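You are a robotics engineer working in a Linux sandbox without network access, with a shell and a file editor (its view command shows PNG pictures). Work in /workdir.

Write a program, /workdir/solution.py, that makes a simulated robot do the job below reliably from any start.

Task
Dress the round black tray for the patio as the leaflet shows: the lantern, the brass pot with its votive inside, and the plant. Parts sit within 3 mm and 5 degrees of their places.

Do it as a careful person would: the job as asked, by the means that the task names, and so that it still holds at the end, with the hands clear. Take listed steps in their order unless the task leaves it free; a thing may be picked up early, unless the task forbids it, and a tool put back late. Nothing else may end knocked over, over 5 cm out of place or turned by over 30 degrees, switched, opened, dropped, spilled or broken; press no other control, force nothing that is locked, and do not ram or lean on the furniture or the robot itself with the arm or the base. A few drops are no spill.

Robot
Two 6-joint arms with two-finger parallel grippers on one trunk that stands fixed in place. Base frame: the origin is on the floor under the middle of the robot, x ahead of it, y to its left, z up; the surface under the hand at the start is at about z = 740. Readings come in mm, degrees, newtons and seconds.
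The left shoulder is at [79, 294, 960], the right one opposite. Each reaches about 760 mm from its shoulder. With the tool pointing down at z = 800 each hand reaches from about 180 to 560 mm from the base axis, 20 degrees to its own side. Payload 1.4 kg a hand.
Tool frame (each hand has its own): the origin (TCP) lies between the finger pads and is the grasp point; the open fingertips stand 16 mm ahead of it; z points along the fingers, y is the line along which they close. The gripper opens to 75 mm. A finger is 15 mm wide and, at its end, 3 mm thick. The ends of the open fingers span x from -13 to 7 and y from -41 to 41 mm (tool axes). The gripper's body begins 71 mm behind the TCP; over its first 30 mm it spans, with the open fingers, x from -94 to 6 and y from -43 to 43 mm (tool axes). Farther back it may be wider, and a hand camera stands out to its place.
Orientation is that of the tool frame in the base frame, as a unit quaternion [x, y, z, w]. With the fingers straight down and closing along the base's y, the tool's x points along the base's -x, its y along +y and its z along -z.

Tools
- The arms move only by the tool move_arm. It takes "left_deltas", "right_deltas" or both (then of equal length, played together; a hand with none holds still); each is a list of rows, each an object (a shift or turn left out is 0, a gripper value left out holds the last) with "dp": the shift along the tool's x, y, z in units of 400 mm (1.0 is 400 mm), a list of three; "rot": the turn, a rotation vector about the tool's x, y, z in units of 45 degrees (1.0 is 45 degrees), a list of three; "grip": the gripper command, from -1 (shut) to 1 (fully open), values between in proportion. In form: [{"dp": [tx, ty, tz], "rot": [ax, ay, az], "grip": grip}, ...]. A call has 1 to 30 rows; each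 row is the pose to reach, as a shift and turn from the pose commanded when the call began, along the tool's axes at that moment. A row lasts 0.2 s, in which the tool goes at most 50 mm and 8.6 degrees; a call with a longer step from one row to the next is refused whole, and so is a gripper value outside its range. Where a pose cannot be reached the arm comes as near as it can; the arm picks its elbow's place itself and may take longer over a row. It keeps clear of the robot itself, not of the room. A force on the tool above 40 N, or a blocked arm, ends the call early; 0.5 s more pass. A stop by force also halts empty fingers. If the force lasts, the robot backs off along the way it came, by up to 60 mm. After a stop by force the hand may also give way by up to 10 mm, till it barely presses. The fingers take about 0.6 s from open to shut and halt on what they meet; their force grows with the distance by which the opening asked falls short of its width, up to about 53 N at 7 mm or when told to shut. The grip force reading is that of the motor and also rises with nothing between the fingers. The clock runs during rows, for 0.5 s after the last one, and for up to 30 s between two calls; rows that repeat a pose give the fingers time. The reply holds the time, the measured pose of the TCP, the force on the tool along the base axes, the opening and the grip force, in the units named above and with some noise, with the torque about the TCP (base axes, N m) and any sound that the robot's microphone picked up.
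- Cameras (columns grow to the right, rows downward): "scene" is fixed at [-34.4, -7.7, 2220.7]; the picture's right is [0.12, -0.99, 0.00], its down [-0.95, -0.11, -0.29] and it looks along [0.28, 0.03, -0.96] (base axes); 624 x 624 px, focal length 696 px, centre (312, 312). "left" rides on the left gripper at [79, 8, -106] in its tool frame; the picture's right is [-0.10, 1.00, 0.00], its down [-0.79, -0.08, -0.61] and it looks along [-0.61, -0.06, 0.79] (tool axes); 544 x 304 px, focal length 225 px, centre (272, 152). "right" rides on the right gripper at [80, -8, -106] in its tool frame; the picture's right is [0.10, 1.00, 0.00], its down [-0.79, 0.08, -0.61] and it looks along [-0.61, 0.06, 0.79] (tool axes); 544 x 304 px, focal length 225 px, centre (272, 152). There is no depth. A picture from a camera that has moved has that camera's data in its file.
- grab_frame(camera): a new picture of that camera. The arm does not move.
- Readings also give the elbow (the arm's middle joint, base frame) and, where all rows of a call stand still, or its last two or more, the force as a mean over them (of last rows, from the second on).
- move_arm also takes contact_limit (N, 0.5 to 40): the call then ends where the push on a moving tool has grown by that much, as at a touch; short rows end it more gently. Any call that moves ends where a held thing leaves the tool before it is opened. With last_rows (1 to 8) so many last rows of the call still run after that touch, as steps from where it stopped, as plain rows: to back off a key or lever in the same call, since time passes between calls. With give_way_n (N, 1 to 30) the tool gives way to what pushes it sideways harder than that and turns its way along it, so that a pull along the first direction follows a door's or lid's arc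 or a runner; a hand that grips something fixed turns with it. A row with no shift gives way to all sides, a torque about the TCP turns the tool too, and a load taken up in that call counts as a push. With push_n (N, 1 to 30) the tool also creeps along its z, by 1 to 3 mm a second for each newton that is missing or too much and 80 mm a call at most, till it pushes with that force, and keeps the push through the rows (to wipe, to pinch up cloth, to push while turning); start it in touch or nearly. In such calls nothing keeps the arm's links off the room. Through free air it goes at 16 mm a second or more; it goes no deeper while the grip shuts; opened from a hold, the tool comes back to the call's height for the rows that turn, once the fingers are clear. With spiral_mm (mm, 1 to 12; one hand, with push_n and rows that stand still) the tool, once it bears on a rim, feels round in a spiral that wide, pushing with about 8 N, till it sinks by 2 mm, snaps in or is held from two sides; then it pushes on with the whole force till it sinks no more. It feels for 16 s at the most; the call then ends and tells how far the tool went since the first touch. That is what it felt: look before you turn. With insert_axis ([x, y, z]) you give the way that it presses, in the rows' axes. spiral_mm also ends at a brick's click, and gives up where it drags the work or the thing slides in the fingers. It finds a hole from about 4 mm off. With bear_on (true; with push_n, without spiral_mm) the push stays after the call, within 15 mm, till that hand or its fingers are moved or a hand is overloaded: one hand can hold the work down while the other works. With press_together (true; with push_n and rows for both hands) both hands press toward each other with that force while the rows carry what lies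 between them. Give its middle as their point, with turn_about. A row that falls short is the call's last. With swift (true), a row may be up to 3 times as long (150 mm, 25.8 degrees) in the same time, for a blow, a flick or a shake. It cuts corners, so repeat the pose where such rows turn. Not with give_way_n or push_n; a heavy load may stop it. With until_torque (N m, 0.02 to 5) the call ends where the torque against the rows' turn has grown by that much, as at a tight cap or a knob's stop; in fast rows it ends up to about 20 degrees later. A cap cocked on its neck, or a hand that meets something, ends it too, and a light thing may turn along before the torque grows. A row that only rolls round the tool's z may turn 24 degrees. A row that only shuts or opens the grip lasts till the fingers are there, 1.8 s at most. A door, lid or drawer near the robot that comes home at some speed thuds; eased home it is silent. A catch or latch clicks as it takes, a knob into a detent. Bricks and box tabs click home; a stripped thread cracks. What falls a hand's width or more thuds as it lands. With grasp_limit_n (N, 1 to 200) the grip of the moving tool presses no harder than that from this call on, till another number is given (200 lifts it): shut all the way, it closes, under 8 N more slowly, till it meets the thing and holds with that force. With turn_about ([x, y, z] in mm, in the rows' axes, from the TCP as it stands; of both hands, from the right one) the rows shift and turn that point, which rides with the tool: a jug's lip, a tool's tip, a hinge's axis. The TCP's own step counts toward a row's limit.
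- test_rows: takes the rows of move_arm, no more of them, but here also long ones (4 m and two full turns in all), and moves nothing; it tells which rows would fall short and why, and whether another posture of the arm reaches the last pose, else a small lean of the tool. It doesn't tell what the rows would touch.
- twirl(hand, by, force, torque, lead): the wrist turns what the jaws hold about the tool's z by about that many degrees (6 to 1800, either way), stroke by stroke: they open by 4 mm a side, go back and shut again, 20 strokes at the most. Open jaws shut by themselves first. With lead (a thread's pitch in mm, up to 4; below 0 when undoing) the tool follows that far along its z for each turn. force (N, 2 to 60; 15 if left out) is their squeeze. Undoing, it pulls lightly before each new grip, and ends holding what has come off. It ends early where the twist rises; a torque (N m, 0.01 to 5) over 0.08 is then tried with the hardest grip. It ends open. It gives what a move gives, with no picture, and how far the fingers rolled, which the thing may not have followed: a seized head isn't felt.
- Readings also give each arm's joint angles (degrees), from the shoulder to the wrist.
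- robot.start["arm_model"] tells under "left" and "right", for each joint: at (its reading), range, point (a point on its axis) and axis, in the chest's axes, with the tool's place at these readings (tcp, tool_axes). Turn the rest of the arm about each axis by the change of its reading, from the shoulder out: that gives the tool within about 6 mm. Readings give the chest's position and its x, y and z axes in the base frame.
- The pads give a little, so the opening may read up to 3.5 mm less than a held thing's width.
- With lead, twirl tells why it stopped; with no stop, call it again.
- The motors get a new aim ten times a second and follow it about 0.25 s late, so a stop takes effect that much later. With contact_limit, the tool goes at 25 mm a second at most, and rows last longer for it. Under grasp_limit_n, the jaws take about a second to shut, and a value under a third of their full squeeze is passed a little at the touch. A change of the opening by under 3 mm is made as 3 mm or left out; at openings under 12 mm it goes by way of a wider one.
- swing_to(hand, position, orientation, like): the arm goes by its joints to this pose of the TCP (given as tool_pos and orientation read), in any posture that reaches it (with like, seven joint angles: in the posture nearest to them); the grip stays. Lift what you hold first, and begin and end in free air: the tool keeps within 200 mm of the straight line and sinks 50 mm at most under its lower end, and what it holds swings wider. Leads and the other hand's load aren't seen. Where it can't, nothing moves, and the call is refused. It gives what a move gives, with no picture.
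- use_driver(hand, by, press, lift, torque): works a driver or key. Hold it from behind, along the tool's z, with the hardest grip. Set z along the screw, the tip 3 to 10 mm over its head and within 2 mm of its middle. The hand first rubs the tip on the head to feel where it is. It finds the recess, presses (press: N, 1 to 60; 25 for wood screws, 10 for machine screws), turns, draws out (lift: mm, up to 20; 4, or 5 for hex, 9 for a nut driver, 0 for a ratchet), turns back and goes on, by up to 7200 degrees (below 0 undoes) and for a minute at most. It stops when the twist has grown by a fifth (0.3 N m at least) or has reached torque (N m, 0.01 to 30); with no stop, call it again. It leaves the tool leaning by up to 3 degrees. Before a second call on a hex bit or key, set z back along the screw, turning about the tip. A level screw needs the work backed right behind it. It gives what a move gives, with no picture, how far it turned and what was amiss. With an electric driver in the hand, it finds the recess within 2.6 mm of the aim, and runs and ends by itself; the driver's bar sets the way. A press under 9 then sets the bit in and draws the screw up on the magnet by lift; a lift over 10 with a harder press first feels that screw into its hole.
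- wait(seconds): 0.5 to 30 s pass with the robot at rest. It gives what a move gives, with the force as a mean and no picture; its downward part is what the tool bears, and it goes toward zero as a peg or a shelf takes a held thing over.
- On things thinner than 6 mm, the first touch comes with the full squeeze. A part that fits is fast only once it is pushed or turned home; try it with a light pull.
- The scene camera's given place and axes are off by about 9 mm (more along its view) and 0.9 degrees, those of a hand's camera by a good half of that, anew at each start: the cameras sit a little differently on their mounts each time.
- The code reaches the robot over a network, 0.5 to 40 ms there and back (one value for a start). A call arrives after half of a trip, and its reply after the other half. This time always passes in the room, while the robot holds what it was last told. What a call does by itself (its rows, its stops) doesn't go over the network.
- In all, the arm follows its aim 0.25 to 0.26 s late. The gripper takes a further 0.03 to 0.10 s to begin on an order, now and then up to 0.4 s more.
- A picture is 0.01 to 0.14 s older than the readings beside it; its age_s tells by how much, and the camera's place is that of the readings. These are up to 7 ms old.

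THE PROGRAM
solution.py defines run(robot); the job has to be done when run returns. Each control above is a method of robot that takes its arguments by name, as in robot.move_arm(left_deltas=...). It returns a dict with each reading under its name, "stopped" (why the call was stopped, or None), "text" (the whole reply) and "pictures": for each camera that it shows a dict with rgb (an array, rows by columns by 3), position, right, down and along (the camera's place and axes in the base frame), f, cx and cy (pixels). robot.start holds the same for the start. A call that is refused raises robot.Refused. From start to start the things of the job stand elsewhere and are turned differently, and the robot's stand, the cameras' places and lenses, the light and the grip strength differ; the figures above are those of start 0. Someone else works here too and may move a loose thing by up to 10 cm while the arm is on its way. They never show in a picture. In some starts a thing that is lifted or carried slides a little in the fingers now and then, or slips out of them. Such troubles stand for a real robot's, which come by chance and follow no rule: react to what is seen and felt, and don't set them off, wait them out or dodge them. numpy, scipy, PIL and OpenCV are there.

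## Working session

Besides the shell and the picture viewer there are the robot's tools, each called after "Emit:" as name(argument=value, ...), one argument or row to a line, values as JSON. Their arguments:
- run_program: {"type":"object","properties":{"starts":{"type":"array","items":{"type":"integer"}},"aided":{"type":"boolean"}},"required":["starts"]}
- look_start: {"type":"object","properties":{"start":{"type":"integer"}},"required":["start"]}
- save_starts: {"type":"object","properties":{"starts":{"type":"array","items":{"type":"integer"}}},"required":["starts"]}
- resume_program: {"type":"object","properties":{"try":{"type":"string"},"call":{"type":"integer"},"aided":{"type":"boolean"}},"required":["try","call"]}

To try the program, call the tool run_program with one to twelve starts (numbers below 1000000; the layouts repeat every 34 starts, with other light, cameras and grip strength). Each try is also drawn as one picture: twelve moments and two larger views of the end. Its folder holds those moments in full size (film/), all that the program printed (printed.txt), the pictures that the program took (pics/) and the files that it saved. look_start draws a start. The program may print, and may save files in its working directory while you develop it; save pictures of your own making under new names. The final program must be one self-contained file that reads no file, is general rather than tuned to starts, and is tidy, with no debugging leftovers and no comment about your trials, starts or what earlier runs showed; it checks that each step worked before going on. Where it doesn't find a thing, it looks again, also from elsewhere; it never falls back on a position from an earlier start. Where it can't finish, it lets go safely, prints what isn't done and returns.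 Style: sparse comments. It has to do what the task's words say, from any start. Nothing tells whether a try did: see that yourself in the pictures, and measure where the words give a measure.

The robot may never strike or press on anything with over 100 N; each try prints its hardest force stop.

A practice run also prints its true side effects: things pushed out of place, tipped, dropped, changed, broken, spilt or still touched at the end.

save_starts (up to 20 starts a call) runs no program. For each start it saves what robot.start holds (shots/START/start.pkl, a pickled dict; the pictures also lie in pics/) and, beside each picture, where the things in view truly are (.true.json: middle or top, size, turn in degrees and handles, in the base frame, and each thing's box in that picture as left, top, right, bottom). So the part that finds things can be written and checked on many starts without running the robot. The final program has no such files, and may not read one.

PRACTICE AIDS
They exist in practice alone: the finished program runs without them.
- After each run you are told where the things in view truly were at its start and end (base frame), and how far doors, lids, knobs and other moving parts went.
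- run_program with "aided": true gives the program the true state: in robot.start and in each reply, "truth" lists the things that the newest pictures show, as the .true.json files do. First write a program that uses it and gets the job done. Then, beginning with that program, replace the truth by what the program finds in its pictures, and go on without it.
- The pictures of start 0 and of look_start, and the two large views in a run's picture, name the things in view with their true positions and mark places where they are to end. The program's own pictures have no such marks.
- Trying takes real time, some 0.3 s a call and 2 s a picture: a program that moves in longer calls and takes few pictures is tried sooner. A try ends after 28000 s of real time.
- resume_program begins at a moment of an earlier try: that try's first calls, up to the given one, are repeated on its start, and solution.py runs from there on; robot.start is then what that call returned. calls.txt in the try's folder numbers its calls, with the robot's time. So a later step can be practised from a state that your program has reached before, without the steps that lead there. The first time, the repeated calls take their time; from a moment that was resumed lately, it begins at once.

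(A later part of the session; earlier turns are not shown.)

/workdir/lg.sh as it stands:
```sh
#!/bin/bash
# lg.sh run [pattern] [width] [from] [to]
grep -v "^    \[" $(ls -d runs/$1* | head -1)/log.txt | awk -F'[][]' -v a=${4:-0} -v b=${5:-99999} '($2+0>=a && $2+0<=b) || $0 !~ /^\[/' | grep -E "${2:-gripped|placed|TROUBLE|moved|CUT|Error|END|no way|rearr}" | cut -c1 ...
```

```bash
cd /workdir && cat src/f_plan* src/c_arm*
```

```text
# ---------------------------------------------------------------- planning

POST = Shape([(0, 0), (52, 0), (52, 125), (0, 125)])
GUARD = Shape([(-156, 0), (156, 0), (156, 63), (-156, 63)], depth=850)
LOW_ZONE = Shape([(-150, 0), (170, 0), (170, 38), (-150, 38)], depth=500)
TALL_ZONE = Shape([(0, 0), (300, 0), (300, 300), (0, 300)], depth=500)
WALL = Shape([(0, 0), (60, 0), (60, 600), (0, 600)], depth=2000)
PARKED = np.array([72, -5, 95, 80, 0, 0]) * RAD


class Planner(Scene):
    """Collision-free moves and places to look from."""

    def solids(self, ignore=()):
        """The things, the robot's own stand, the wall and the neighbours' stretches of the table."""
        if self.tray.T is None:
            return self.bodies(ignore) + [TRUNK]
        low = 800 + 4 * min(self.setbacks, 4)
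        zones = (LOW_ZONE, 0, low), (LOW_ZONE, 0, -low), (TALL_ZONE, 190, 920), (TALL_ZONE, 190, -920), (WALL, 440, 0)
        return self.bodies(ignore) + [TRUNK] + [(zone, shift(*self.tray.spot() + [x, y, 0])) for zone, x, y in zones]

    def clearance(self, arm, q, opening=None, ignore=(), floor=TABLE, alone=False):
        """The least distance to anything, for each row of joint readings. alone: as if it had no load and no partner."""
        centres, radii, T = arm.balls(q, arm.width if opening is None else opening)
        big = radii >= 15
        as_read = carry(shift(z=-797) @ chain(arm.shoulder, q)[0], hand_dots(OPEN))
        guard = 4 * (GUARD.distance(as_read) - np.maximum(radii[9:], 6.5) - 6).min(-1)
        if arm.held and not alone:
            skin = carry(T @ arm.held.T, arm.held.shape.skin)
            centres, radii = np.concatenate([centres, skin], -2), np.r_[radii, np.zeros(skin.shape[-2])]
            big = np.r_[big, np.arange(skin.shape[-2]) % 9 == 0]
        room = (centres[..., Z] - radii).min(-1) - floor
        room = np.where(room > 0, room * (1 + 2 * alone), room)
        for shape, there in self.solids([arm.held, *ignore]):
            room = np.minimum(room, (shape.distance(carry(inverse(there), centres)) - radii).min(-1) + shape.give)
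        post = POST.distance(centres[..., 8:, :] - arm.shoulder + [0, 0, 70]) - radii[8:]
        own = norm(centres[..., 8:, :][..., big[8:], None, :] - centres[..., None, :4, :], axis=-1) - radii[8:][big[8:], None] - 38
        room = np.min([room, guard, post.min(-1), own.min((-1, -2))], 0)
        if alone:
            return room
        theirs, sizes, _ = self.other(arm).balls(self.other(arm).q, self.other(arm).width)
        keep = (sizes >= 15) | (np.arange(len(sizes)) % 6 == 0)
        few = big | (np.arange(len(radii)) % 6 == 0)
        apart = norm(centres[..., few, None, :] - theirs[keep], axis=-1) - radii[few, None] - sizes[keep] - 20
        return np.minimum(room, apart.min((-1, -2)))

    @staticmethod
    def leg(arm, a, b):
        """Joint readings from a to b: straight and without tipping the hand, if the arm can."""
        ends = arm.links(np.array([a, b]))[0]
        f = np.linspace(0, 1, int(max(norm(ends[1, :3, 3] - ends[0, :3, 3]) / 14, abs(b - a).max() / (4 * RAD))) + 3)[:, None]
        plain = a + f * (b - a)
        R = arm.links(plain)[0][:, :3, :3]
        up = (R @ unit(ends[0, 2, :3] * (1 - f) + ends[1, 2, :3] * f)[..., None])[..., 0]
        level = arm.solve(pose(turn(np.cross(up, [0, 0, 1])) @ R, ends[0, :3, 3] * (1 - f) + ends[1, :3, 3] * f))
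        level[[0, -1]] = a, b
        smooth = within(level[1:-1], -RAD).all() and abs(np.diff(level, axis=0)).max() < 12 * RAD
        return level if smooth else plain

    @staticmethod
    def raised(arm, q, height):
        """Readings that put the tool this much higher, as straight above as the arm can."""
        T = arm.links(q)[0]
        inward = unit((arm.shoulder - T[:3, 3]) * [1, 1, 0])
        for back in (0, 15, 40):
            higher = arm.solve(shift(*inward * back + [0, 0, height]) @ T)
            if within(higher):
                return higher
        return np.clip(q - [0, height / 450, 0, 0, 0, 0], LOW, HIGH)

    def route(self, arm, goal, opening=None, margin=14.):
        """The shortest low way to these readings that keeps clear, as a list of legs."""
        ends = np.array([arm.q, goal])
        spots = arm.links(ends)[0][:, :3, 3]
        floor = TABLE + 14
        at_ends = self.clearance(arm, ends, opening, floor=floor)
        checked = {}

        def free(a, b):
            key = a.tobytes() + b.tobytes()
            if key not in checked:
                leg = self.leg(arm, a, b)
                T = arm.links(leg)[0]
                needed = margin
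                for k in (0, 1):
                    away = np.maximum(norm(T[:, :3, 3] - spots[k], axis=1), 100 * abs(leg - ends[k]).max(1))
                    aside = norm(T[:, :2, 3] - spots[k, :2], axis=1) + 60 * abs(leg - ends[k])[:, [0, 4, 5]].max(1)
                    needed = np.minimum(needed, at_ends[k] - 2 + .08 * away + .3 * aside)
                checked[key] = leg if (self.clearance(arm, leg, opening, floor=floor) >= needed).all() else None
            return checked[key]

        def attempt(stops):
            stops = [q for k, q in enumerate(stops) if k == 0 or abs(q - stops[k - 1]).max() > 1e-4]
            legs = []
            for a, b in zip(stops, stops[1:]):
                legs.append(free(a, b))
                if legs[-1] is None:
                    return None
            return legs

        top = spots[:, Z].max()
        heights = [(0, 0)] + sorted({tuple(np.maximum(z - spots[:, Z], 0)) for z in np.r_[
            spots[:, Z].min() + np.arange(15, top - spots[:, Z].min(), 25), top + np.array([0, 15, 30, 50, 75, 105, 140, 190])]})
        stages = [[self.raised(arm, q, h) if h > 1 else q for q, h in zip(ends, pair)] for pair in heights]
        for a, b in stages:
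            legs = attempt([arm.q, a, b, goal])
            if legs is not None:
                return legs
        random = np.random.default_rng(0)
        starts = [a for a, _ in stages if attempt([arm.q, a]) is not None]
        stops = [b for _, b in stages if attempt([b, goal]) is not None]
        for k in range(260):
            a, b = starts[random.integers(len(starts))], stops[random.integers(len(stops))]
            f = random.uniform()
            via = a + f * (b - a) + random.normal(size=6) * (6 + k / 8) * RAD
            if within(via) and (not arm.held or arm.links(via)[0][2, :3] @ arm.tool()[2, :3] > .9 - k / 600):
                legs = attempt([arm.q, a, via, b, goal])
                if legs is not None:
                    return legs
        if margin > 5:
            return self.route(arm, goal, opening, 5.)
        raise Trouble(f'no free way for the {arm.name} arm')

    def go(self, arm, goal, opening=None):
        """Moves to these readings, and sets the empty fingers on the way."""
        legs = self.route(arm, goal, None if opening is None else max(opening, arm.width))
        dbg('go', arm.name, len(legs), arm.links(goal)[0][:3, 3], goal / RAD, level=2)
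        if legs:
            arm.travel(legs, 26. if arm.held else 42., opening)
        elif opening is not None:
            arm.grip(opening)

    def park(self, arm, insist=True):
        """Swings an arm out to its side, if need be after the other one."""
        goal = PARKED * [arm.side, 1, 1, 1, 1, 1]
        try:
            if abs(goal - arm.q).max() > 3 * RAD:
                self.go(arm, goal, None if arm.held else OPEN)
        except Trouble:
            if not insist or self.other(arm).hold:
                raise
            self.park(self.other(arm), False)
            self.park(arm, False)

    @staticmethod
    def strain(q):
        """A cost for postures near the joints' limits or with the arm stretched out."""
        spare = np.minimum(q - LOW, HIGH - q)
        spare[..., 2] = np.minimum(spare[..., 2], q[..., 2] - STRETCHED)
        return (np.maximum(1 - spare / (22 * RAD), 0) ** 2).sum(-1) + .15 * (q[..., 4:] ** 2).sum(-1)

    def viewpoints(self, arm, probes, distance, slant=15., bearing=None, twist=None, row=62, lowest=0., through=()):
        """Readings at which these points show well above the fingers, at about this distance and slant; best first."""
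        spot = probes.mean(0)
        home = np.arctan2(*(arm.shoulder - spot)[1::-1])
        d, tilt, around, roll = grid(distance * np.array([.85, 1, 1.2, 1.5]), np.arange(0, 80, 9) * RAD,
                                     np.arange(0, 360, 20) * RAD, np.array([0, -30, 30, -60, 60, -90, 90, -125, 125, 180]) * RAD)
        aimed = shift(*spot) @ spin(Z, home + around + np.pi) @ spin(Y, np.pi - tilt) @ shift(z=-d) @ spin(Z, roll + np.pi / 2)
        tools = aimed @ spin(X, np.arctan2(row - CENTRE[1], FOCAL)) @ inverse(arm.lens())
        q = arm.solve(tools)
        cost = abs(tilt / RAD - slant) / 14 + 3.5 * abs(np.log(d / distance)) + self.strain(q) + .4 * norm(q - arm.q, axis=1)
        if bearing is not None:
            cost += 3 * np.sin(tilt) * abs(wrap(home + around - bearing))
        if twist is not None:
            cost += 3 * abs(q[:, 5] - twist)
        order = np.argsort(cost)
        order = order[within(q[order], 2 * RAD) & (tools[order, Z, 3] > lowest)]
        centres, radii, _ = self.other(arm).balls(self.other(arm).q, self.other(arm).width)
        for first in range(0, len(order), 60):
            batch = order[first:first + 60]
            for k in batch[self.clearance(arm, q[batch], OPEN) > 18]:
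                eye = aimed[k, :3, 3]
                ray = np.linspace(probes, eye, 25).reshape(-1, 3)
                if (norm(ray[:, None] - centres, axis=2) > radii + 6).all() and not any(
                        shape.hides(carry(inverse(T), probes), (inverse(T) @ np.r_[eye, 1])[:3], 12., 1.).any() for shape, T in self.bodies(through)):
                    yield q[k]

    def view_from(self, arm, spot, distance, slant=15., **wishes):
        """Moves the camera to where it sees a spot."""
        self.go_to_any(arm, self.viewpoints(arm, spot + circle(18, 0, np.arange(4) * np.pi / 2), distance, slant, **wishes))

    def go_to_any(self, arm, goals):
        for goal in itertools.islice(goals, 6):
            try:
                return self.go(arm, goal, None if arm.held else OPEN)
            except Trouble as trouble:
                dbg('no way', trouble)
        raise Trouble(f'the {arm.name} camera finds no place to look from')


# ---------------------------------------------------------------- arms

MOUNTS = {'left': (-28.441, -31.367, 91.766), 'right': (-30.581, -27.72, 81.083)}
ZERO, WOBBLE, LASH, FLEX, FOOT, LENS = (slice(6 * k, 6 * k + 6) for k in range(6))
WOBBLE_SIZE = np.array([.06, .06, .07, .12, .12, .1]) * RAD
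STIFFNESS = np.array([80., 80, 80, 10, 10, 10])
FINGER_CUTS = ((16, -4.5, 6, 2.5), (9, -10, 7.5, 3), (1, -17, 8, 3.8), (-8, -23, 9, 5), (-17, -29, 9.5, 6.3),
               (-28, -36, 10.5, 10), (-40, -48, 11.5, 14), (-52, -68, 12.5, 18), (-62, -94, 14, 18))
FINGER_DOTS = np.array([(x, y, z) for z, back, front, thick in FINGER_CUTS
                        for x in np.linspace(back, front, int((front - back) / 22) + 2) for y in (0, thick)])
BODY_BALLS = np.array([(x, y, -76, 15) for x in (-76, -44, -8) for y in (-30, 0, 30)]
                      + [(-44, 0, z, 33) for z in (-100, -130, -160, -185)] + [(-80, 0, -100, 16)]
                      + [(x, 0, -118, 10) for x in (5, 25, 45, 62)] + [(85, 0, -115, 26)], float)
HAND_RADII = np.r_[BODY_BALLS[:, 3], np.zeros(2 * len(FINGER_DOTS))]


def hand_dots(opening):
    finger = FINGER_DOTS + [0, opening / 2, 0]
    return np.vstack([BODY_BALLS[:, :3], finger, finger * [1, -1, 1]])


class Friction:
    """Learns how far each joint's command has to lead the joint."""

    def __init__(self):
        self.x = np.r_[np.zeros(6), .33, .45, .3, 1, 1, 1, 0, -.03, -.04, 0, -.5, 0, 0, .125, .16, .35, .1, 0, 0]
        self.P = np.diag(np.r_[[.12] * 6, .08, [.15] * 5, 0, .02, .02, .2, .3, 0, 0, .025, .025, .2, .2, 0, 0] ** 2)

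    @staticmethod
    def terms(way, torque, per_kg):
        diagonal = [np.eye(6) * v[..., None] for v in (1 + 0 * way, way, torque, way * abs(torque))]
        return np.concatenate(diagonal + [-(per_kg / STIFFNESS / RAD)[..., None]], -1)

    def expect_load(self, kg):
        self.x[-1] = kg
        self.P[-1] = self.P[:, -1] = 0
        self.P[-1, -1] = (kg / 4) ** 2

    def learn(self, terms, lead, travel):
        self.P[:6, :6] += np.diag(np.full(6, .02 ** 2 + .07 ** 2 * min(travel, 1)))
        noise = .17 ** 2 + (lead - terms @ self.x) ** 2 / 6
        gain = self.P @ terms.T @ np.linalg.inv(terms @ self.P @ terms.T + np.diag(noise))
        self.x += gain @ (lead - terms @ self.x)
        self.P -= gain @ terms @ self.P


class Arm:
    """One arm: where it truly is, and moves that make up for its friction."""

    def __init__(self, job, name):
        self.job, self.name, self.side = job, name, 1 if name == 'left' else -1
        self.shoulder = np.array([60., 300. * self.side, 960.])
        self.error = np.zeros(36)
        self.error[LASH] = np.array([-.17, -.07, -.03, -.07, -.09, -.08]) * RAD
        self.error[FLEX] = np.array([0, .07, .05, .7, 1., 0]) * RAD
        self.error[FOOT] = sigmas((9, 0, -3), (0, -1, 0))
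        self.index = job.belief.add(self, np.r_[
            np.array([.8, .8, .8, 2.5, 1.5, 1.5]) * RAD, WOBBLE_SIZE, np.full(6, .05 * RAD),
            np.array([0, .06, .08, .3, .4, 0]) * RAD, sigmas((7, 2, 3), (.4, .6, 0)), sigmas((4.5, 3, 6), .45)])
        start = job.robot.start
        self.q = self.command = self.reading(start)
        self.width, self.opening = start[name + '_width'], OPEN
        camera = np.r_[start['pictures'][name]['position'], 1]
        self.mount = pose(turn(np.array(MOUNTS[name]) * RAD), (inverse(chain(self.shoulder, self.q)[0]) @ camera)[:3])
        self.lash = np.zeros(6)
        self.friction = Friction()
        self.held = self.hold = None
        self.hand_looks = 0

    def nudge(self, step):
        self.error += step

    def reading(self, reply):
        a, s = reply[self.name + '_joint angles'], -self.side
        q = np.array([s * a[0], a[1], a[3], a[4], s * (90 - a[5]), s * a[6]]) * RAD
        T, points, axes = chain(self.shoulder, q)
        J = np.cross(axes, T[:3, 3] - points).T
        return q + J.T @ np.linalg.solve(J @ J.T + 30 ** 2 * 20 * np.eye(3), reply[self.name + '_tool_pos'] - T[:3, 3])

    def torques(self, q):
        T, points, axes = chain(self.shoulder, q)
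        spot = self.held.T @ [0, 0, self.held.shape.height / 2, 1] if self.held else np.array([0, 0, 0, 1.])
        per_kg = load_lever(points, axes, (T @ spot)[..., :3])
        return own_weight(points, axes) + (self.held.shape.kg if self.held else 0) * per_kg, per_kg

    def slack(self, q, lash):
        e = self.error
        return e[ZERO] + e[WOBBLE] + e[LASH] * lash + e[FLEX] * self.torques(q)[0]

    def footing(self):
        return nudged(shift(*self.shoulder), self.error[FOOT]) @ shift(*-self.shoulder)

    def links(self, q, lash=0.):
        T, points, axes = chain(self.shoulder, q + self.slack(q, lash))
        foot = self.footing()
        return foot @ T, carry(foot, points), axes @ foot[:3, :3].T

    def balls(self, q, opening):
        """Centres and radii of balls that cover the links and the hand, and the tool's pose."""
        T, points, axes = self.links(q)
        links = [points[..., k, :] * (1 - f) + points[..., k + 1, :] * f
                 for k, steps in ((1, (.45, .7)), (2, (0, .2, .4, .6, .8)), (3, (0,))) for f in steps]
        links.append(points[..., 4, :] + 55 * axes[..., 4, :])
        radii = np.r_[np.full(len(links) - 1, 46.), 38, HAND_RADII]
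        return np.concatenate([np.stack(links, -2), carry(T, hand_dots(opening))], -2), radii, T

    def tool(self):
        return self.links(self.q, self.lash)[0]

    def lens(self):
        return nudged(self.mount, self.error[LENS])

    def camera(self):
        return self.tool() @ self.lens()

    def solve(self, T, lash=0.):
        """The readings at which the tool truly has these poses."""
        bent = joints_for(self.shoulder, inverse(self.footing()) @ T)
        return bent - self.slack(bent - self.slack(bent, lash), lash)

    def jacobian(self, spot, with_lens=False):
        """How a spot that rides on the tool, or on the camera, depends on all estimates."""
        T, points, axes = self.links(self.q, self.lash)
        joints = np.c_[np.cross(axes, spot - points), axes].T
        lens = lever(spot - (T @ self.lens())[:3, 3]) @ both(T) * with_lens
        J = np.zeros((6, len(self.job.belief.P)))
        J[:, self.index] = np.hstack([joints, joints, joints * self.lash, joints * self.torques(self.q)[0],
                                      lever(spot - points[0]), lens])
        return J

    def moved(self, q, via=()):
        """Follows the play in the joints to a new reading, and lets the local calibration fade."""
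        for step in np.diff([self.q, *via, q], axis=0):
            self.lash = np.clip(self.lash + step / (.2 * RAD), -1, 1)
        keep = np.exp(-norm(q - self.q) / (35 * RAD))
        P, index = self.job.belief.P, self.index[WOBBLE]
        P[index] *= keep
        P[:, index] *= keep
        self.job.belief.loosen(index, WOBBLE_SIZE * np.sqrt(1 - keep ** 2))
        self.error[WOBBLE] *= keep
        self.q = q

    def send(self, commands, opening=None, **limits):
        """Plays joint commands, one to a row. False if the robot cut them short."""
        if opening is not None:
            self.opening = opening
        commands = np.clip(commands, LOW - 2.2 * RAD, HIGH + 2.2 * RAD)
        for first in range(0, len(commands), 30):
            part = commands[first:first + 30]
            steps = inverse(chain(self.shoulder, self.command)[0]) @ chain(self.shoulder, part)[0]
            turns = Rotation.from_matrix(steps[:, :3, :3]).as_rotvec() / (45 * RAD)
            rows = [{'dp': (T[:3, 3] / 400).tolist(), 'rot': w.tolist(), 'grip': 2 * self.opening / OPEN - 1}
                    for T, w in zip(steps, turns)]
            try:
                self.reply = self.job.robot.move_arm(**{self.name + '_deltas': rows}, **limits)
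            except self.job.robot.Refused as refusal:
                raise Trouble(f'a move of the {self.name} arm was refused') from refusal
            self.command, self.width = part[-1], self.reply[self.name + '_width']
            short = any('out of reach' in key for key in self.reply)
            if short or self.reply['stopped']:
                dbg('CUT', self.name, self.reply['stopped'], [k for k in self.reply if 'reach' in k])
                for arm in self.job.arms if self.reply['stopped'] else [self]:
                    arm.command = arm.reading(self.reply)
                return False
        return True

    def play(self, path, opening=None, touching=False, hold=1):
        """Follows joint readings, one to a row, with the commands leading by the friction."""
        path = np.vstack([self.q, path])
        steps = np.diff(path, axis=0)
        way = np.sign(steps) * (abs(steps).sum(0) > .08 * RAD)
        way = np.vstack([way[:1], way])
        for k in range(1, len(way)):
            way[k] = np.where(abs(steps[k - 1]) > .003 * RAD, way[k], way[k - 1])
        commands = path + Friction.terms(way, *self.torques(path)) @ self.friction.x * RAD
        rows = [self.command]
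        for u in commands:
            size = gap(*chain(self.shoulder, np.array([u, rows[-1]]))[0])
            n = int(max(norm(size[:3]) / 46, norm(size[3:]) / (8 * RAD))) + 1
            rows.extend(np.linspace(rows[-1], u, n + 1)[1:])
        done = self.send(rows[1:] + rows[-1:] * hold, opening)
        q = self.reading(self.reply)
        run = np.where(np.logical_and.accumulate((way[1:] == way[-1])[::-1])[::-1], steps, 0).sum(0)
        ran = way[-1] * (run + q - path[-1]) > .15 * RAD
        self.moved(q, [q - run - q + path[-1]] if done and len(steps) > 1 and (abs(run - steps.sum(0)) > .1 * RAD).any() else ())
        if not done:
            raise Trouble(f'the {self.name} arm was stopped')
        if not touching:
            terms = Friction.terms(way[-1], *self.torques(q))
            self.friction.learn(terms[ran], (self.command - q)[ran] / RAD, norm(path[-1] - path[0]))
        dbg('play', self.name[0], len(rows), 'q', q / RAD, 'err', (q - path[-1]) / RAD, 'way', way[-1].astype(int), level=2)

    def travel(self, legs, speed=40., opening=None, touching=False):
        """Runs along legs of closely spaced joint readings, easing in and out of each."""
        path = []
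        for leg in legs:
            T = chain(self.shoulder, leg)[0]
            length = np.maximum(norm(np.diff(T[:, :3, 3], axis=0), axis=1), norm(np.diff(leg, axis=0), axis=1) * 330)
            way = np.r_[0, np.cumsum(length + 1e-9)]
            pace = np.minimum(np.arange(int(way[-1] / speed) + 3) + 1, 3.)
            f = np.cumsum(np.minimum(pace, pace[::-1]))
            path.append(np.column_stack([np.interp(f / f[-1] * way[-1], way, joint) for joint in leg.T]))
        self.play(np.vstack(path), opening, touching)

    def glide(self, goal, speed=2.5, touching=False):
        """A slow straight move that ends as exactly at a tool pose as the joints allow."""
        start, end = self.tool(), self.solve(goal, self.lash)
        end = self.solve(goal, np.clip(self.lash + (end - self.q) / (.2 * RAD), -1, 1))
        step = gap(goal, start)
        f = np.linspace(0, 1, int(np.clip(max(norm(step[:3]), 200 * norm(step[3:])) / speed, 3, 26)) + 1)[:, None]
        path = self.solve(nudged(start, f * step))
        if not np.isfinite(path).all() or not within(end, -2 * RAD):
            raise Trouble(f'the {self.name} arm cannot reach that far')
        self.play((path + (1 - f) * (self.q - path[0]) + f * (end - path[-1]))[1:], touching=touching)

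    def grips(self):
        return self.hold.least < self.width < self.hold.width + 9

    def grip(self, opening, newtons=200):
        """Sets the fingers, with the joints relaxed to the middle of their friction."""
        rest = self.q + Friction.terms(np.zeros(6), *self.torques(self.q)) @ self.friction.x * RAD
        done = self.send(np.linspace(self.command, rest, 3)[[1, 2, 2, 2, 2, 2]], opening, grasp_limit_n=newtons)
        for _ in range(8 * (opening == 0)):
            before = self.width
            done = done and self.send(np.array([rest] * 3))
            if before - self.width < .4:
                break
        self.moved(self.reading(self.reply))
        if not done:
            raise Trouble(f'the {self.name} hand was stopped')
```

```bash
cd /workdir && cat t90.py t72.py t84.py; cat dev/harness.py | head -120; ls runs | grep ^027
```

```text
# planter pose and planted sprigs over the sprig stage
import sys,glob,pickle,re;sys.path.insert(0,'/workdir/dev')
import numpy as np
for d in sorted(sum((glob.glob(f'runs/{a}*') for a in sys.argv[1:]),[])):
    log=pickle.load(open(d+'/log.pkl','rb'));txt=open(d+'/log.txt').read();rel={int(a):b for a,b in re.findall(r'\[(\d+)\] release (\d+)',txt)}
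    t0=int(re.search(r'\[(\d+)\] placed lantern lid',txt)[1]);pl=None;sp={};mv=[]
    for c,(n,k,r) in enumerate(log):
        for t in r.get('truth') or []:
            if t['name']=='round planter':
                if pl and c>t0 and (t['centre'],t['yaw'])!=(pl['centre'],pl['yaw']): mv.append(f"{c}:{np.subtract(t['centre'],pl['centre'])[:2].astype(int)}{t['yaw']-pl['yaw']:.0f}")
                pl=t
            if t['name']=='boxwood sprig' and pl and 856<t['centre'][2]<876 and t['tilt']<10:
                o=np.subtract(t['centre'],pl['centre'])[:2]
                if abs(abs(o)-24.5).max()<8:
                    h=sp.setdefault(tuple(np.sign(o)),[]);tag='W'+rel[c] if c in rel else 'o' if c-2 in rel else 'b' if c-4 in rel else ''
                    if h and h[-1][0]=='b' and tag: tag=''
                    v=('h%d'%(t['centre'][2]-858) if t['centre'][2]>858 else '')+':%d'%t['tilt']
                    if not h or h[-1][1]!=v or (tag and not any(x[0]==tag or x[0][:1]=='W'==tag[:1] for x in h)): h.append((tag,v))
    print(d[9:],' | '.join(' '.join(f'{a}{v}' for a,v in h) for h in sp.values()),'\n    planter',' '.join(mv))
# overlay with the current code for past calls: t72.py run:call ...
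import sys;sys.path.insert(0,'/workdir/dev')
import numpy as np,prog as P,harness as H,cv2
P.DBG.draw=False;ims=[];pasts={}
for a in sys.argv[1:]:
    run,call=a.split(':');past=pasts.setdefault(run,None) or H.Past(run);pasts[run]=past
    job,arm,first=past.at(int(call));v=job.look(arm,*first);im=P.overlay(job,v,2)
    raw=cv2.resize(v.rgb,None,fx=2,fy=2,interpolation=cv2.INTER_CUBIC)
    cv2.putText(im,a,(4,18),0,.6,(255,255,0),2);ims.append(np.hstack([raw[:480,200:900],im[:480,200:900]]))
cv2.imwrite('tmp/m.png',np.vstack(ims)[...,::-1])
import sys,pickle;sys.path.insert(0,'/workdir/dev')
import numpy as np,prog as P,harness as H
from prog import *
np.set_printoptions(precision=1,suppress=True,linewidth=170)
p=H.Past('026_start127');job,arm,first=p.at(881);P.DBG.snap=False;P.DBG.draw=False
job.look(arm,*first);th=first[0];th.hand_to(arm)
print(arm.tool(),job.parts['block'].T,job.parts['block'].shape.radius)
ways = np.vstack([[0, 0, 30], circle(75, 8, np.arange(0, 360, 20) * RAD)])
q = np.nan_to_num([arm.solve(shift(*share * ways.T) @ arm.tool()) for share in (0,.3, .6, 1)])
print(np.where(within(q).all(0), job.clearance(arm, q, floor=TABLE - 30), -99));print(job.way_out(arm))
c,r,T=arm.balls(q[3,0],arm.width);sk=carry(T@th.T,th.shape.skin)
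for s,T in job.solids([th]): print(round((s.distance(carry(inverse(T),c))-r).min()),round(s.distance(carry(inverse(T),sk)).min()),T[:3,3])
print([t for t in p.log[881][2]['truth'] if 'block' in t['name']])
import sys,pickle,traceback,time,os,json
import numpy as np,cv2
class Proxy:
    def __init__(s,robot,DBG):
        s.r=robot;s.start=robot.start;s.Refused=robot.Refused;s.log=[('start',{},robot.start)];s.D=DBG;s.seen=[];s.note(robot.start)
    def note(s,r):
        new=r.get('truth') or []
        s.seen=[t for t in s.seen if not any(t['name']==x['name'] and ('sprig' != t['name'][-5:] or np.linalg.norm(np.subtract(t['centre'],x['centre']))<25) for x in new)]+list(new)
        s.D.truth=s.seen
    def __getattr__(s,n):
        if n.startswith('__'): raise AttributeError(n)
        def f(**k):
            r=getattr(s.r,n)(**k);s.D.call+=1;s.log.append((n,k,dict(r,pictures={c:dict(p,png=cv2.imencode('.png',p['rgb'])[1],rgb=None) for c,p in r.get('pictures',{}).items()})))
            if n=='grab_frame': s.note(r)
            return r
        return f
def snapshot(job,name):
    r=job.robot;job.robot=None;pickle.dump(job,open(name,'wb'));job.robot=r
def harness(robot,P,body):
    P.DBG.out=open('log.txt','w');P.DBG.snap=True;P.DBG.snaps={};P.DBG.call=P.DBG.n=0;r=Proxy(robot,P.DBG);t=time.process_time()
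    try: body(r)
    except Exception:
        print(traceback.format_exc()[-600:]);P.dbg(traceback.format_exc())
    P.dbg('END cpu',time.process_time()-t,'calls',P.DBG.call)
    pickle.dump(r.log,open('log.pkl','wb'));pickle.dump(P.DBG.snaps,open('snaps.pkl','wb'))
def report(P,job,truth=None):
    truth=truth or P.DBG.truth
    for t in job.known():
        c=(t.pose()@[0,0,t.shape.height/2,1])[:3] if t.name!='leaflet' else (t.pose()@[96,0,132,1])[:3]
        m=[x for x in truth if x['name'].endswith(t.name)]
        if m:
            x=min(m,key=lambda x:np.linalg.norm(c-x['centre']));z=t.pose()[:3,2]
            yaw=np.arctan2(z[1],z[0]) if t.name=='sprig' else np.arctan2(*t.pose()[1::-1,0])
            P.dbg('REP',t.name,c,'err',c-x['centre'],'tilt',t.tilt()/P.RAD,x['tilt'],'yaw',yaw/P.RAD,x['yaw'])
    P.dbg('unknown',[t.name for t in [*job.parts.values(),*job.sprigs] if t.T is None])
class Replay:
    """replays a logged run, as long as the calls are of the same kind"""
    class Refused(Exception): pass
    def __init__(s,d): s.log=pickle.load(open(d+'/log.pkl','rb'));s.start=s.log[0][2];s.k=0
    def __getattr__(s,n):
        if n.startswith('__'): raise AttributeError(n)
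        def f(**k):
            s.k+=1;assert s.log[s.k][0]==n,(s.k,n);return s.log[s.k][2]
        return f
def load(P,r,run,call):
    job=pickle.load(open(f'/workdir/runs/{run}/job{call}.pkl','rb'));job.robot=r;P.DBG.call=call
    for t in [*job.parts.values(),*job.sprigs]: t.shape=P.SHAPES[t.name]
    fresh=object.__new__(P.Job);r0=pickle.load(open(f'/workdir/shots/0/start.pkl','rb'))
    class R: start=r0
    fresh.__init__(R)
    for k,v in vars(fresh).items():
        if not hasattr(job,k): setattr(job,k,v)
    for a,b in zip([*job.arms,*job.parts.values(),*job.sprigs],[*fresh.arms,*fresh.parts.values(),*fresh.sprigs]):
        for k,v in vars(b).items():
            if not hasattr(a,k): setattr(a,k,v)
    for n,s in fresh.seats.items(): s.host=job.parts[s.host.name];job.seats[n]=s
    return job

def rgb_of(log,call,name):
    return cv2.imdecode(log[call][2]['pictures'][name]['png'],cv2.IMREAD_COLOR)
class Past:
    """the job as it was when a call's picture had just been taken"""
    def __init__(s,run):
        import glob
        d=sorted(glob.glob(f'/workdir/runs/{run}*'))[0];s.log=pickle.load(open(d+'/log.pkl','rb'));s.snaps=pickle.load(open(d+'/snaps.pkl','rb'));s.dir=d
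    def at(s,call):
        job,arm,first=pickle.loads(s.snaps[call]);pic=dict(s.log[call][2]['pictures'][arm.name]);pic['rgb']=rgb_of(s.log,call,arm.name)
        class R:
            def grab_frame(_,camera): return {'pictures':{camera:pic}}
        job.robot=R();return job,arm,first
027_start127
027_start128
027_start129
027_start130
027_start131
027_start132
027_start133
027_start134
027_start136
027_start140
```

```bash
cd /workdir && ./lg.sh 027_s127 "placed|TROUBLE|release|lifted|gripped|CUT|over sprig" 150 590 720 2>/dev/null | head -80; ls runs | tail -12
```

```text
026_start126
026_start127
027_start127
027_start128
027_start129
027_start130
027_start131
027_start132
027_start133
027_start134
027_start136
027_start140
```

```bash
cd /workdir && python t90.py 027_start127 027_start131 027_start129 027_start132; ./lg.sh 027_start127 "placed|TROUBLE|release|lifted|gripped|CUT|over sprig" 150 590 720 2>/dev/null | head -70
```

```text
start127 h15:1 h1:1 W56h1:1 :3 o:3 b:3 :4 | h13:1 :1 W56:1 :0 o:0 b:0 :2 :3 :4 | h12:0 :0 W50:0 o:0 b:0 :4 | h13:1 :1 W56:1 :0 o:0 b:0 :4 :3 h9:0 :0 :5 :3 
    planter 617:[1 0]1 652:[0 0]-1 654:[-3  2]-3 655:[0 0]-1 658:[-1  2]-1 705:[4 2]2 707:[ 2 -1]1
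start129 h11:0 :0 W56:0 :3 o:3 b:3 | h12:1 :1 W56:1 o:1 b:1 :0 :1 | h17:1 h2:1 W56h2:1 :0 o:0 b:0 
    planter 
start131 h15:1 :1 W56:1 :2 o:2 b:2 :0 :2 :3 | h14:1 :0 W56:0 o:0 b:0 :3 :4 :2 | h12:1 :1 W56:1 :0 o:0 b:0 :1 :0 :2 | h14:0 :0 W56:0 o:0 b:0 :2 :4 :3 :2 :4 
    planter 644:[5 4]5 650:[-2  3]1 666:[2 2]2 668:[0 0]1 712:[1 1]1 713:[4 2]4 714:[1 0]0 717:[-2 -4]-4
start132 h13:1 :0 W50:0 :2 o:2 b:2 :3 | h13:0 :0 W56:0 o:0 b:0 | h14:0 :0 W50:0 o:0 b:0 
    planter 
[591] gripped sprig 35.7
[594] lifted sprig 35.7 [-2.99 -0.09  1.05  0.03 -0.33 -0.04]
[600] over sprig [-4.08 -6.43 66.54] 0.46
[602] over sprig [-4.18 -7.02 65.8 ] 0.71
[604] over sprig [-4.33 -7.19 65.46] 0.76
[606] over sprig [-3.58 -4.61 51.57] 0.68
[608] over sprig [-2.01 -0.92 41.57] 0.48
[610] over sprig [ 0.   -0.05 41.75] 0.44
[612] over sprig [-0.39 -0.26 26.08] 0.14
[614] over sprig [-0.38 -0.93 13.79] 0.59
[616] over sprig [0.66 0.89 0.57] 0.07
[616] release 56
[622] over sprig [-0.02 -0.01  0.  ] 0.0
[622] placed sprig
[656] gripped sprig 42.2
[659] lifted sprig 38.1 [ -2.61 -17.63  -0.71   7.49  -0.95  -5.45]
[681] gripped sprig 34.7
[684] lifted sprig 34.7 [ 2.91 -0.28 -1.39 -0.11  1.82 -0.3 ]
[690] over sprig [-4.13 -4.68 62.69] 2.64
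[692] over sprig [-4.17 -4.75 62.55] 2.62
[694] over sprig [-4.2  -4.87 62.55] 2.82
[696] over sprig [-4.6  -3.44 50.14] 0.54
[698] over sprig [-0.96 -0.93 43.67] 0.68
[700] over sprig [-0.61 -0.36 39.11] 0.58
[702] over sprig [-0.5   0.69 24.53] 0.24
[704] over sprig [ 1.54  0.59 15.49] 0.41
[706] over sprig [ 9.87  7.28 13.39] 3.66
[706] release 56
[712] over sprig [-1.14  0.73  0.02] 0.0
[712] placed sprig
```

```bash
cd /workdir && python t72.py 027_start127:652 027_start127:657 027_start127:704 027_start127:706 2>&1 | tail -3; grep -E "^\[(64[0-9]|65[0-9]|70[0-9])\]" runs/027_start127/log.txt | cut -c1-220 | head -50
```

```text
    job,arm,first=pickle.loads(s.snaps[call]);pic=dict(s.log[call][2]['pictures'][arm.name]);pic['rgb']=rgb_of(s.log,call,arm.name)
                               ~~~~~~~^^^^^^
KeyError: 652
[641] look 269 right tray:23/83 blok:124/100 plar:30/93
[643] look 270 right tray:20/80 blok:73/99 plar:30/83
[643] sprig [ 303.13 -133.03  850.13] [ 0.01 -0.3   0.96] 0.79
[643] choose sprig None inf pitch None
[645] look 271 right tray:59/58 leat:33/76 land:81/91 potd:83/81 plar:104/91 pott:19/89 lane:14/79 slee:58/34
[645]      | sprig true [ 309 -156  858] t0 y106 err [-5.9 23.  -7.9] t17.2
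[645] leafy [0.72 0.   0.78 0.54]
[647] look 272 right tray:61/75 leat:35/100 land:109/93 potd:83/80 plar:134/84 lane:17/100 slee:58/41
[647]      | sprig true [ 309 -156  858] t0 y106 err [-5.9 23.  -7.9] t17.2
[647] leafy [0.8  0.   0.75 0.  ]
[647] rearrange 5.56 37 False
[649] look 273 right leat:28/82 plar:31/19
[649]      | sprig true [ 309 -156  858] t0 y106 err [-5.9 23.  -7.9] t17.2
[649] leafy [0.87 0.   0.89 0.  ]
[651] look 274 right leat:33/100 plar:115/56 potd:29/14 sprg:16/44
[651]      | sprig true [ 309 -156  858] t0 y106 err [-5.9 23.  -7.9] t17.2
[651] leafy [0.84 0.   0.55 0.  ]
[653] look 275 right plar:116/72 leat:47/100 potd:69/51 pott:14/79 lane:17/100 slee:30/57
[653]      | sprig true [ 307 -154  858] t4 y107 err [-3.9 21.  -7.9] t17.2
[653] leafy [0.85 0.   0.27 0.  ]
[653] at grasp [ 2.04 -0.52 -0.89 -0.42 -0.41 -0.43]
[656] gripped sprig 42.2
[657] look 276 right plar:112/46 leat:47/100 potd:68/57 pott:16/69 lane:16/100 slee:30/33
[657]      | sprig true [ 304 -151  858] t3 y106 err [-0.9 18.  -7.9] t17.2
[659] look 277 right sprg:34/82 leat:30/100 plar:101/37 potd:21/71 slee:23/65 sprg:14/86
[659]      | sprig true [ 302 -151  892] t2 y105 err [11.  10.   1.8] t12.2
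[659] lifted sprig 38.1 [ -2.61 -17.63  -0.71   7.49  -0.95  -5.45]
[700] look 294 left plar:172/84 sprg:30/50 tray:67/99 potd:114/95 land:62/92 lane:35/100 slee:38/47 blok:46/100
[700]      | planter true [ 330 -128  794] t0 y-95 err [-0.  -2.1 -0.7] t0.1 | sprig true [ 303 -150  882] t1 y135 err [ 0.2 -2.1 15.1] t0.6
[700] over sprig [-0.61 -0.36 39.11] 0.58
[702] look 295 left plar:155/83 sprg:20/55 tray:67/99 potd:114/95 land:62/92 lane:35/100 slee:38/47 blok:14/100
[702]      | planter true [ 330 -128  794] t0 y-95 err [-0.  -2.1 -0.7] t0.1 | sprig true [ 303 -150  867] t0 y135 err [-0.3 -1.7 15.5] t0.2
[702] over sprig [-0.5   0.69 24.53] 0.24
[704] look 296 left plar:151/80 sprg:16/12 tray:66/97 potd:110/95 land:62/92 lane:35/100 slee:37/49
[704]      | planter true [ 330 -128  794] t0 y-95 err [-0.1 -2.  -0.7] t0.1 | sprig true [ 305 -150  858] t0 y135 err [-0.6 -1.8 15.5] t0.4
[704] over sprig [ 1.54  0.59 15.49] 0.41
[706] moved planter 0.34 0.76 [ 1.2   3.06  1.92 -0.94  0.89 -0.73]
[706] look 297 left plar:164/76 tray:66/95 potd:108/94 land:62/89 lane:36/100 slee:37/46
[706]      | planter true [ 334 -126  794] t0 y-93 err [-0.4 -1.9 -0.7] t0.1 | sprig true [ 311 -146  858] t5 y136 err [ 2.4  0.6 13.3] t3.7
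[706] over sprig [ 9.87  7.28 13.39] 3.66
[706] release 56
```

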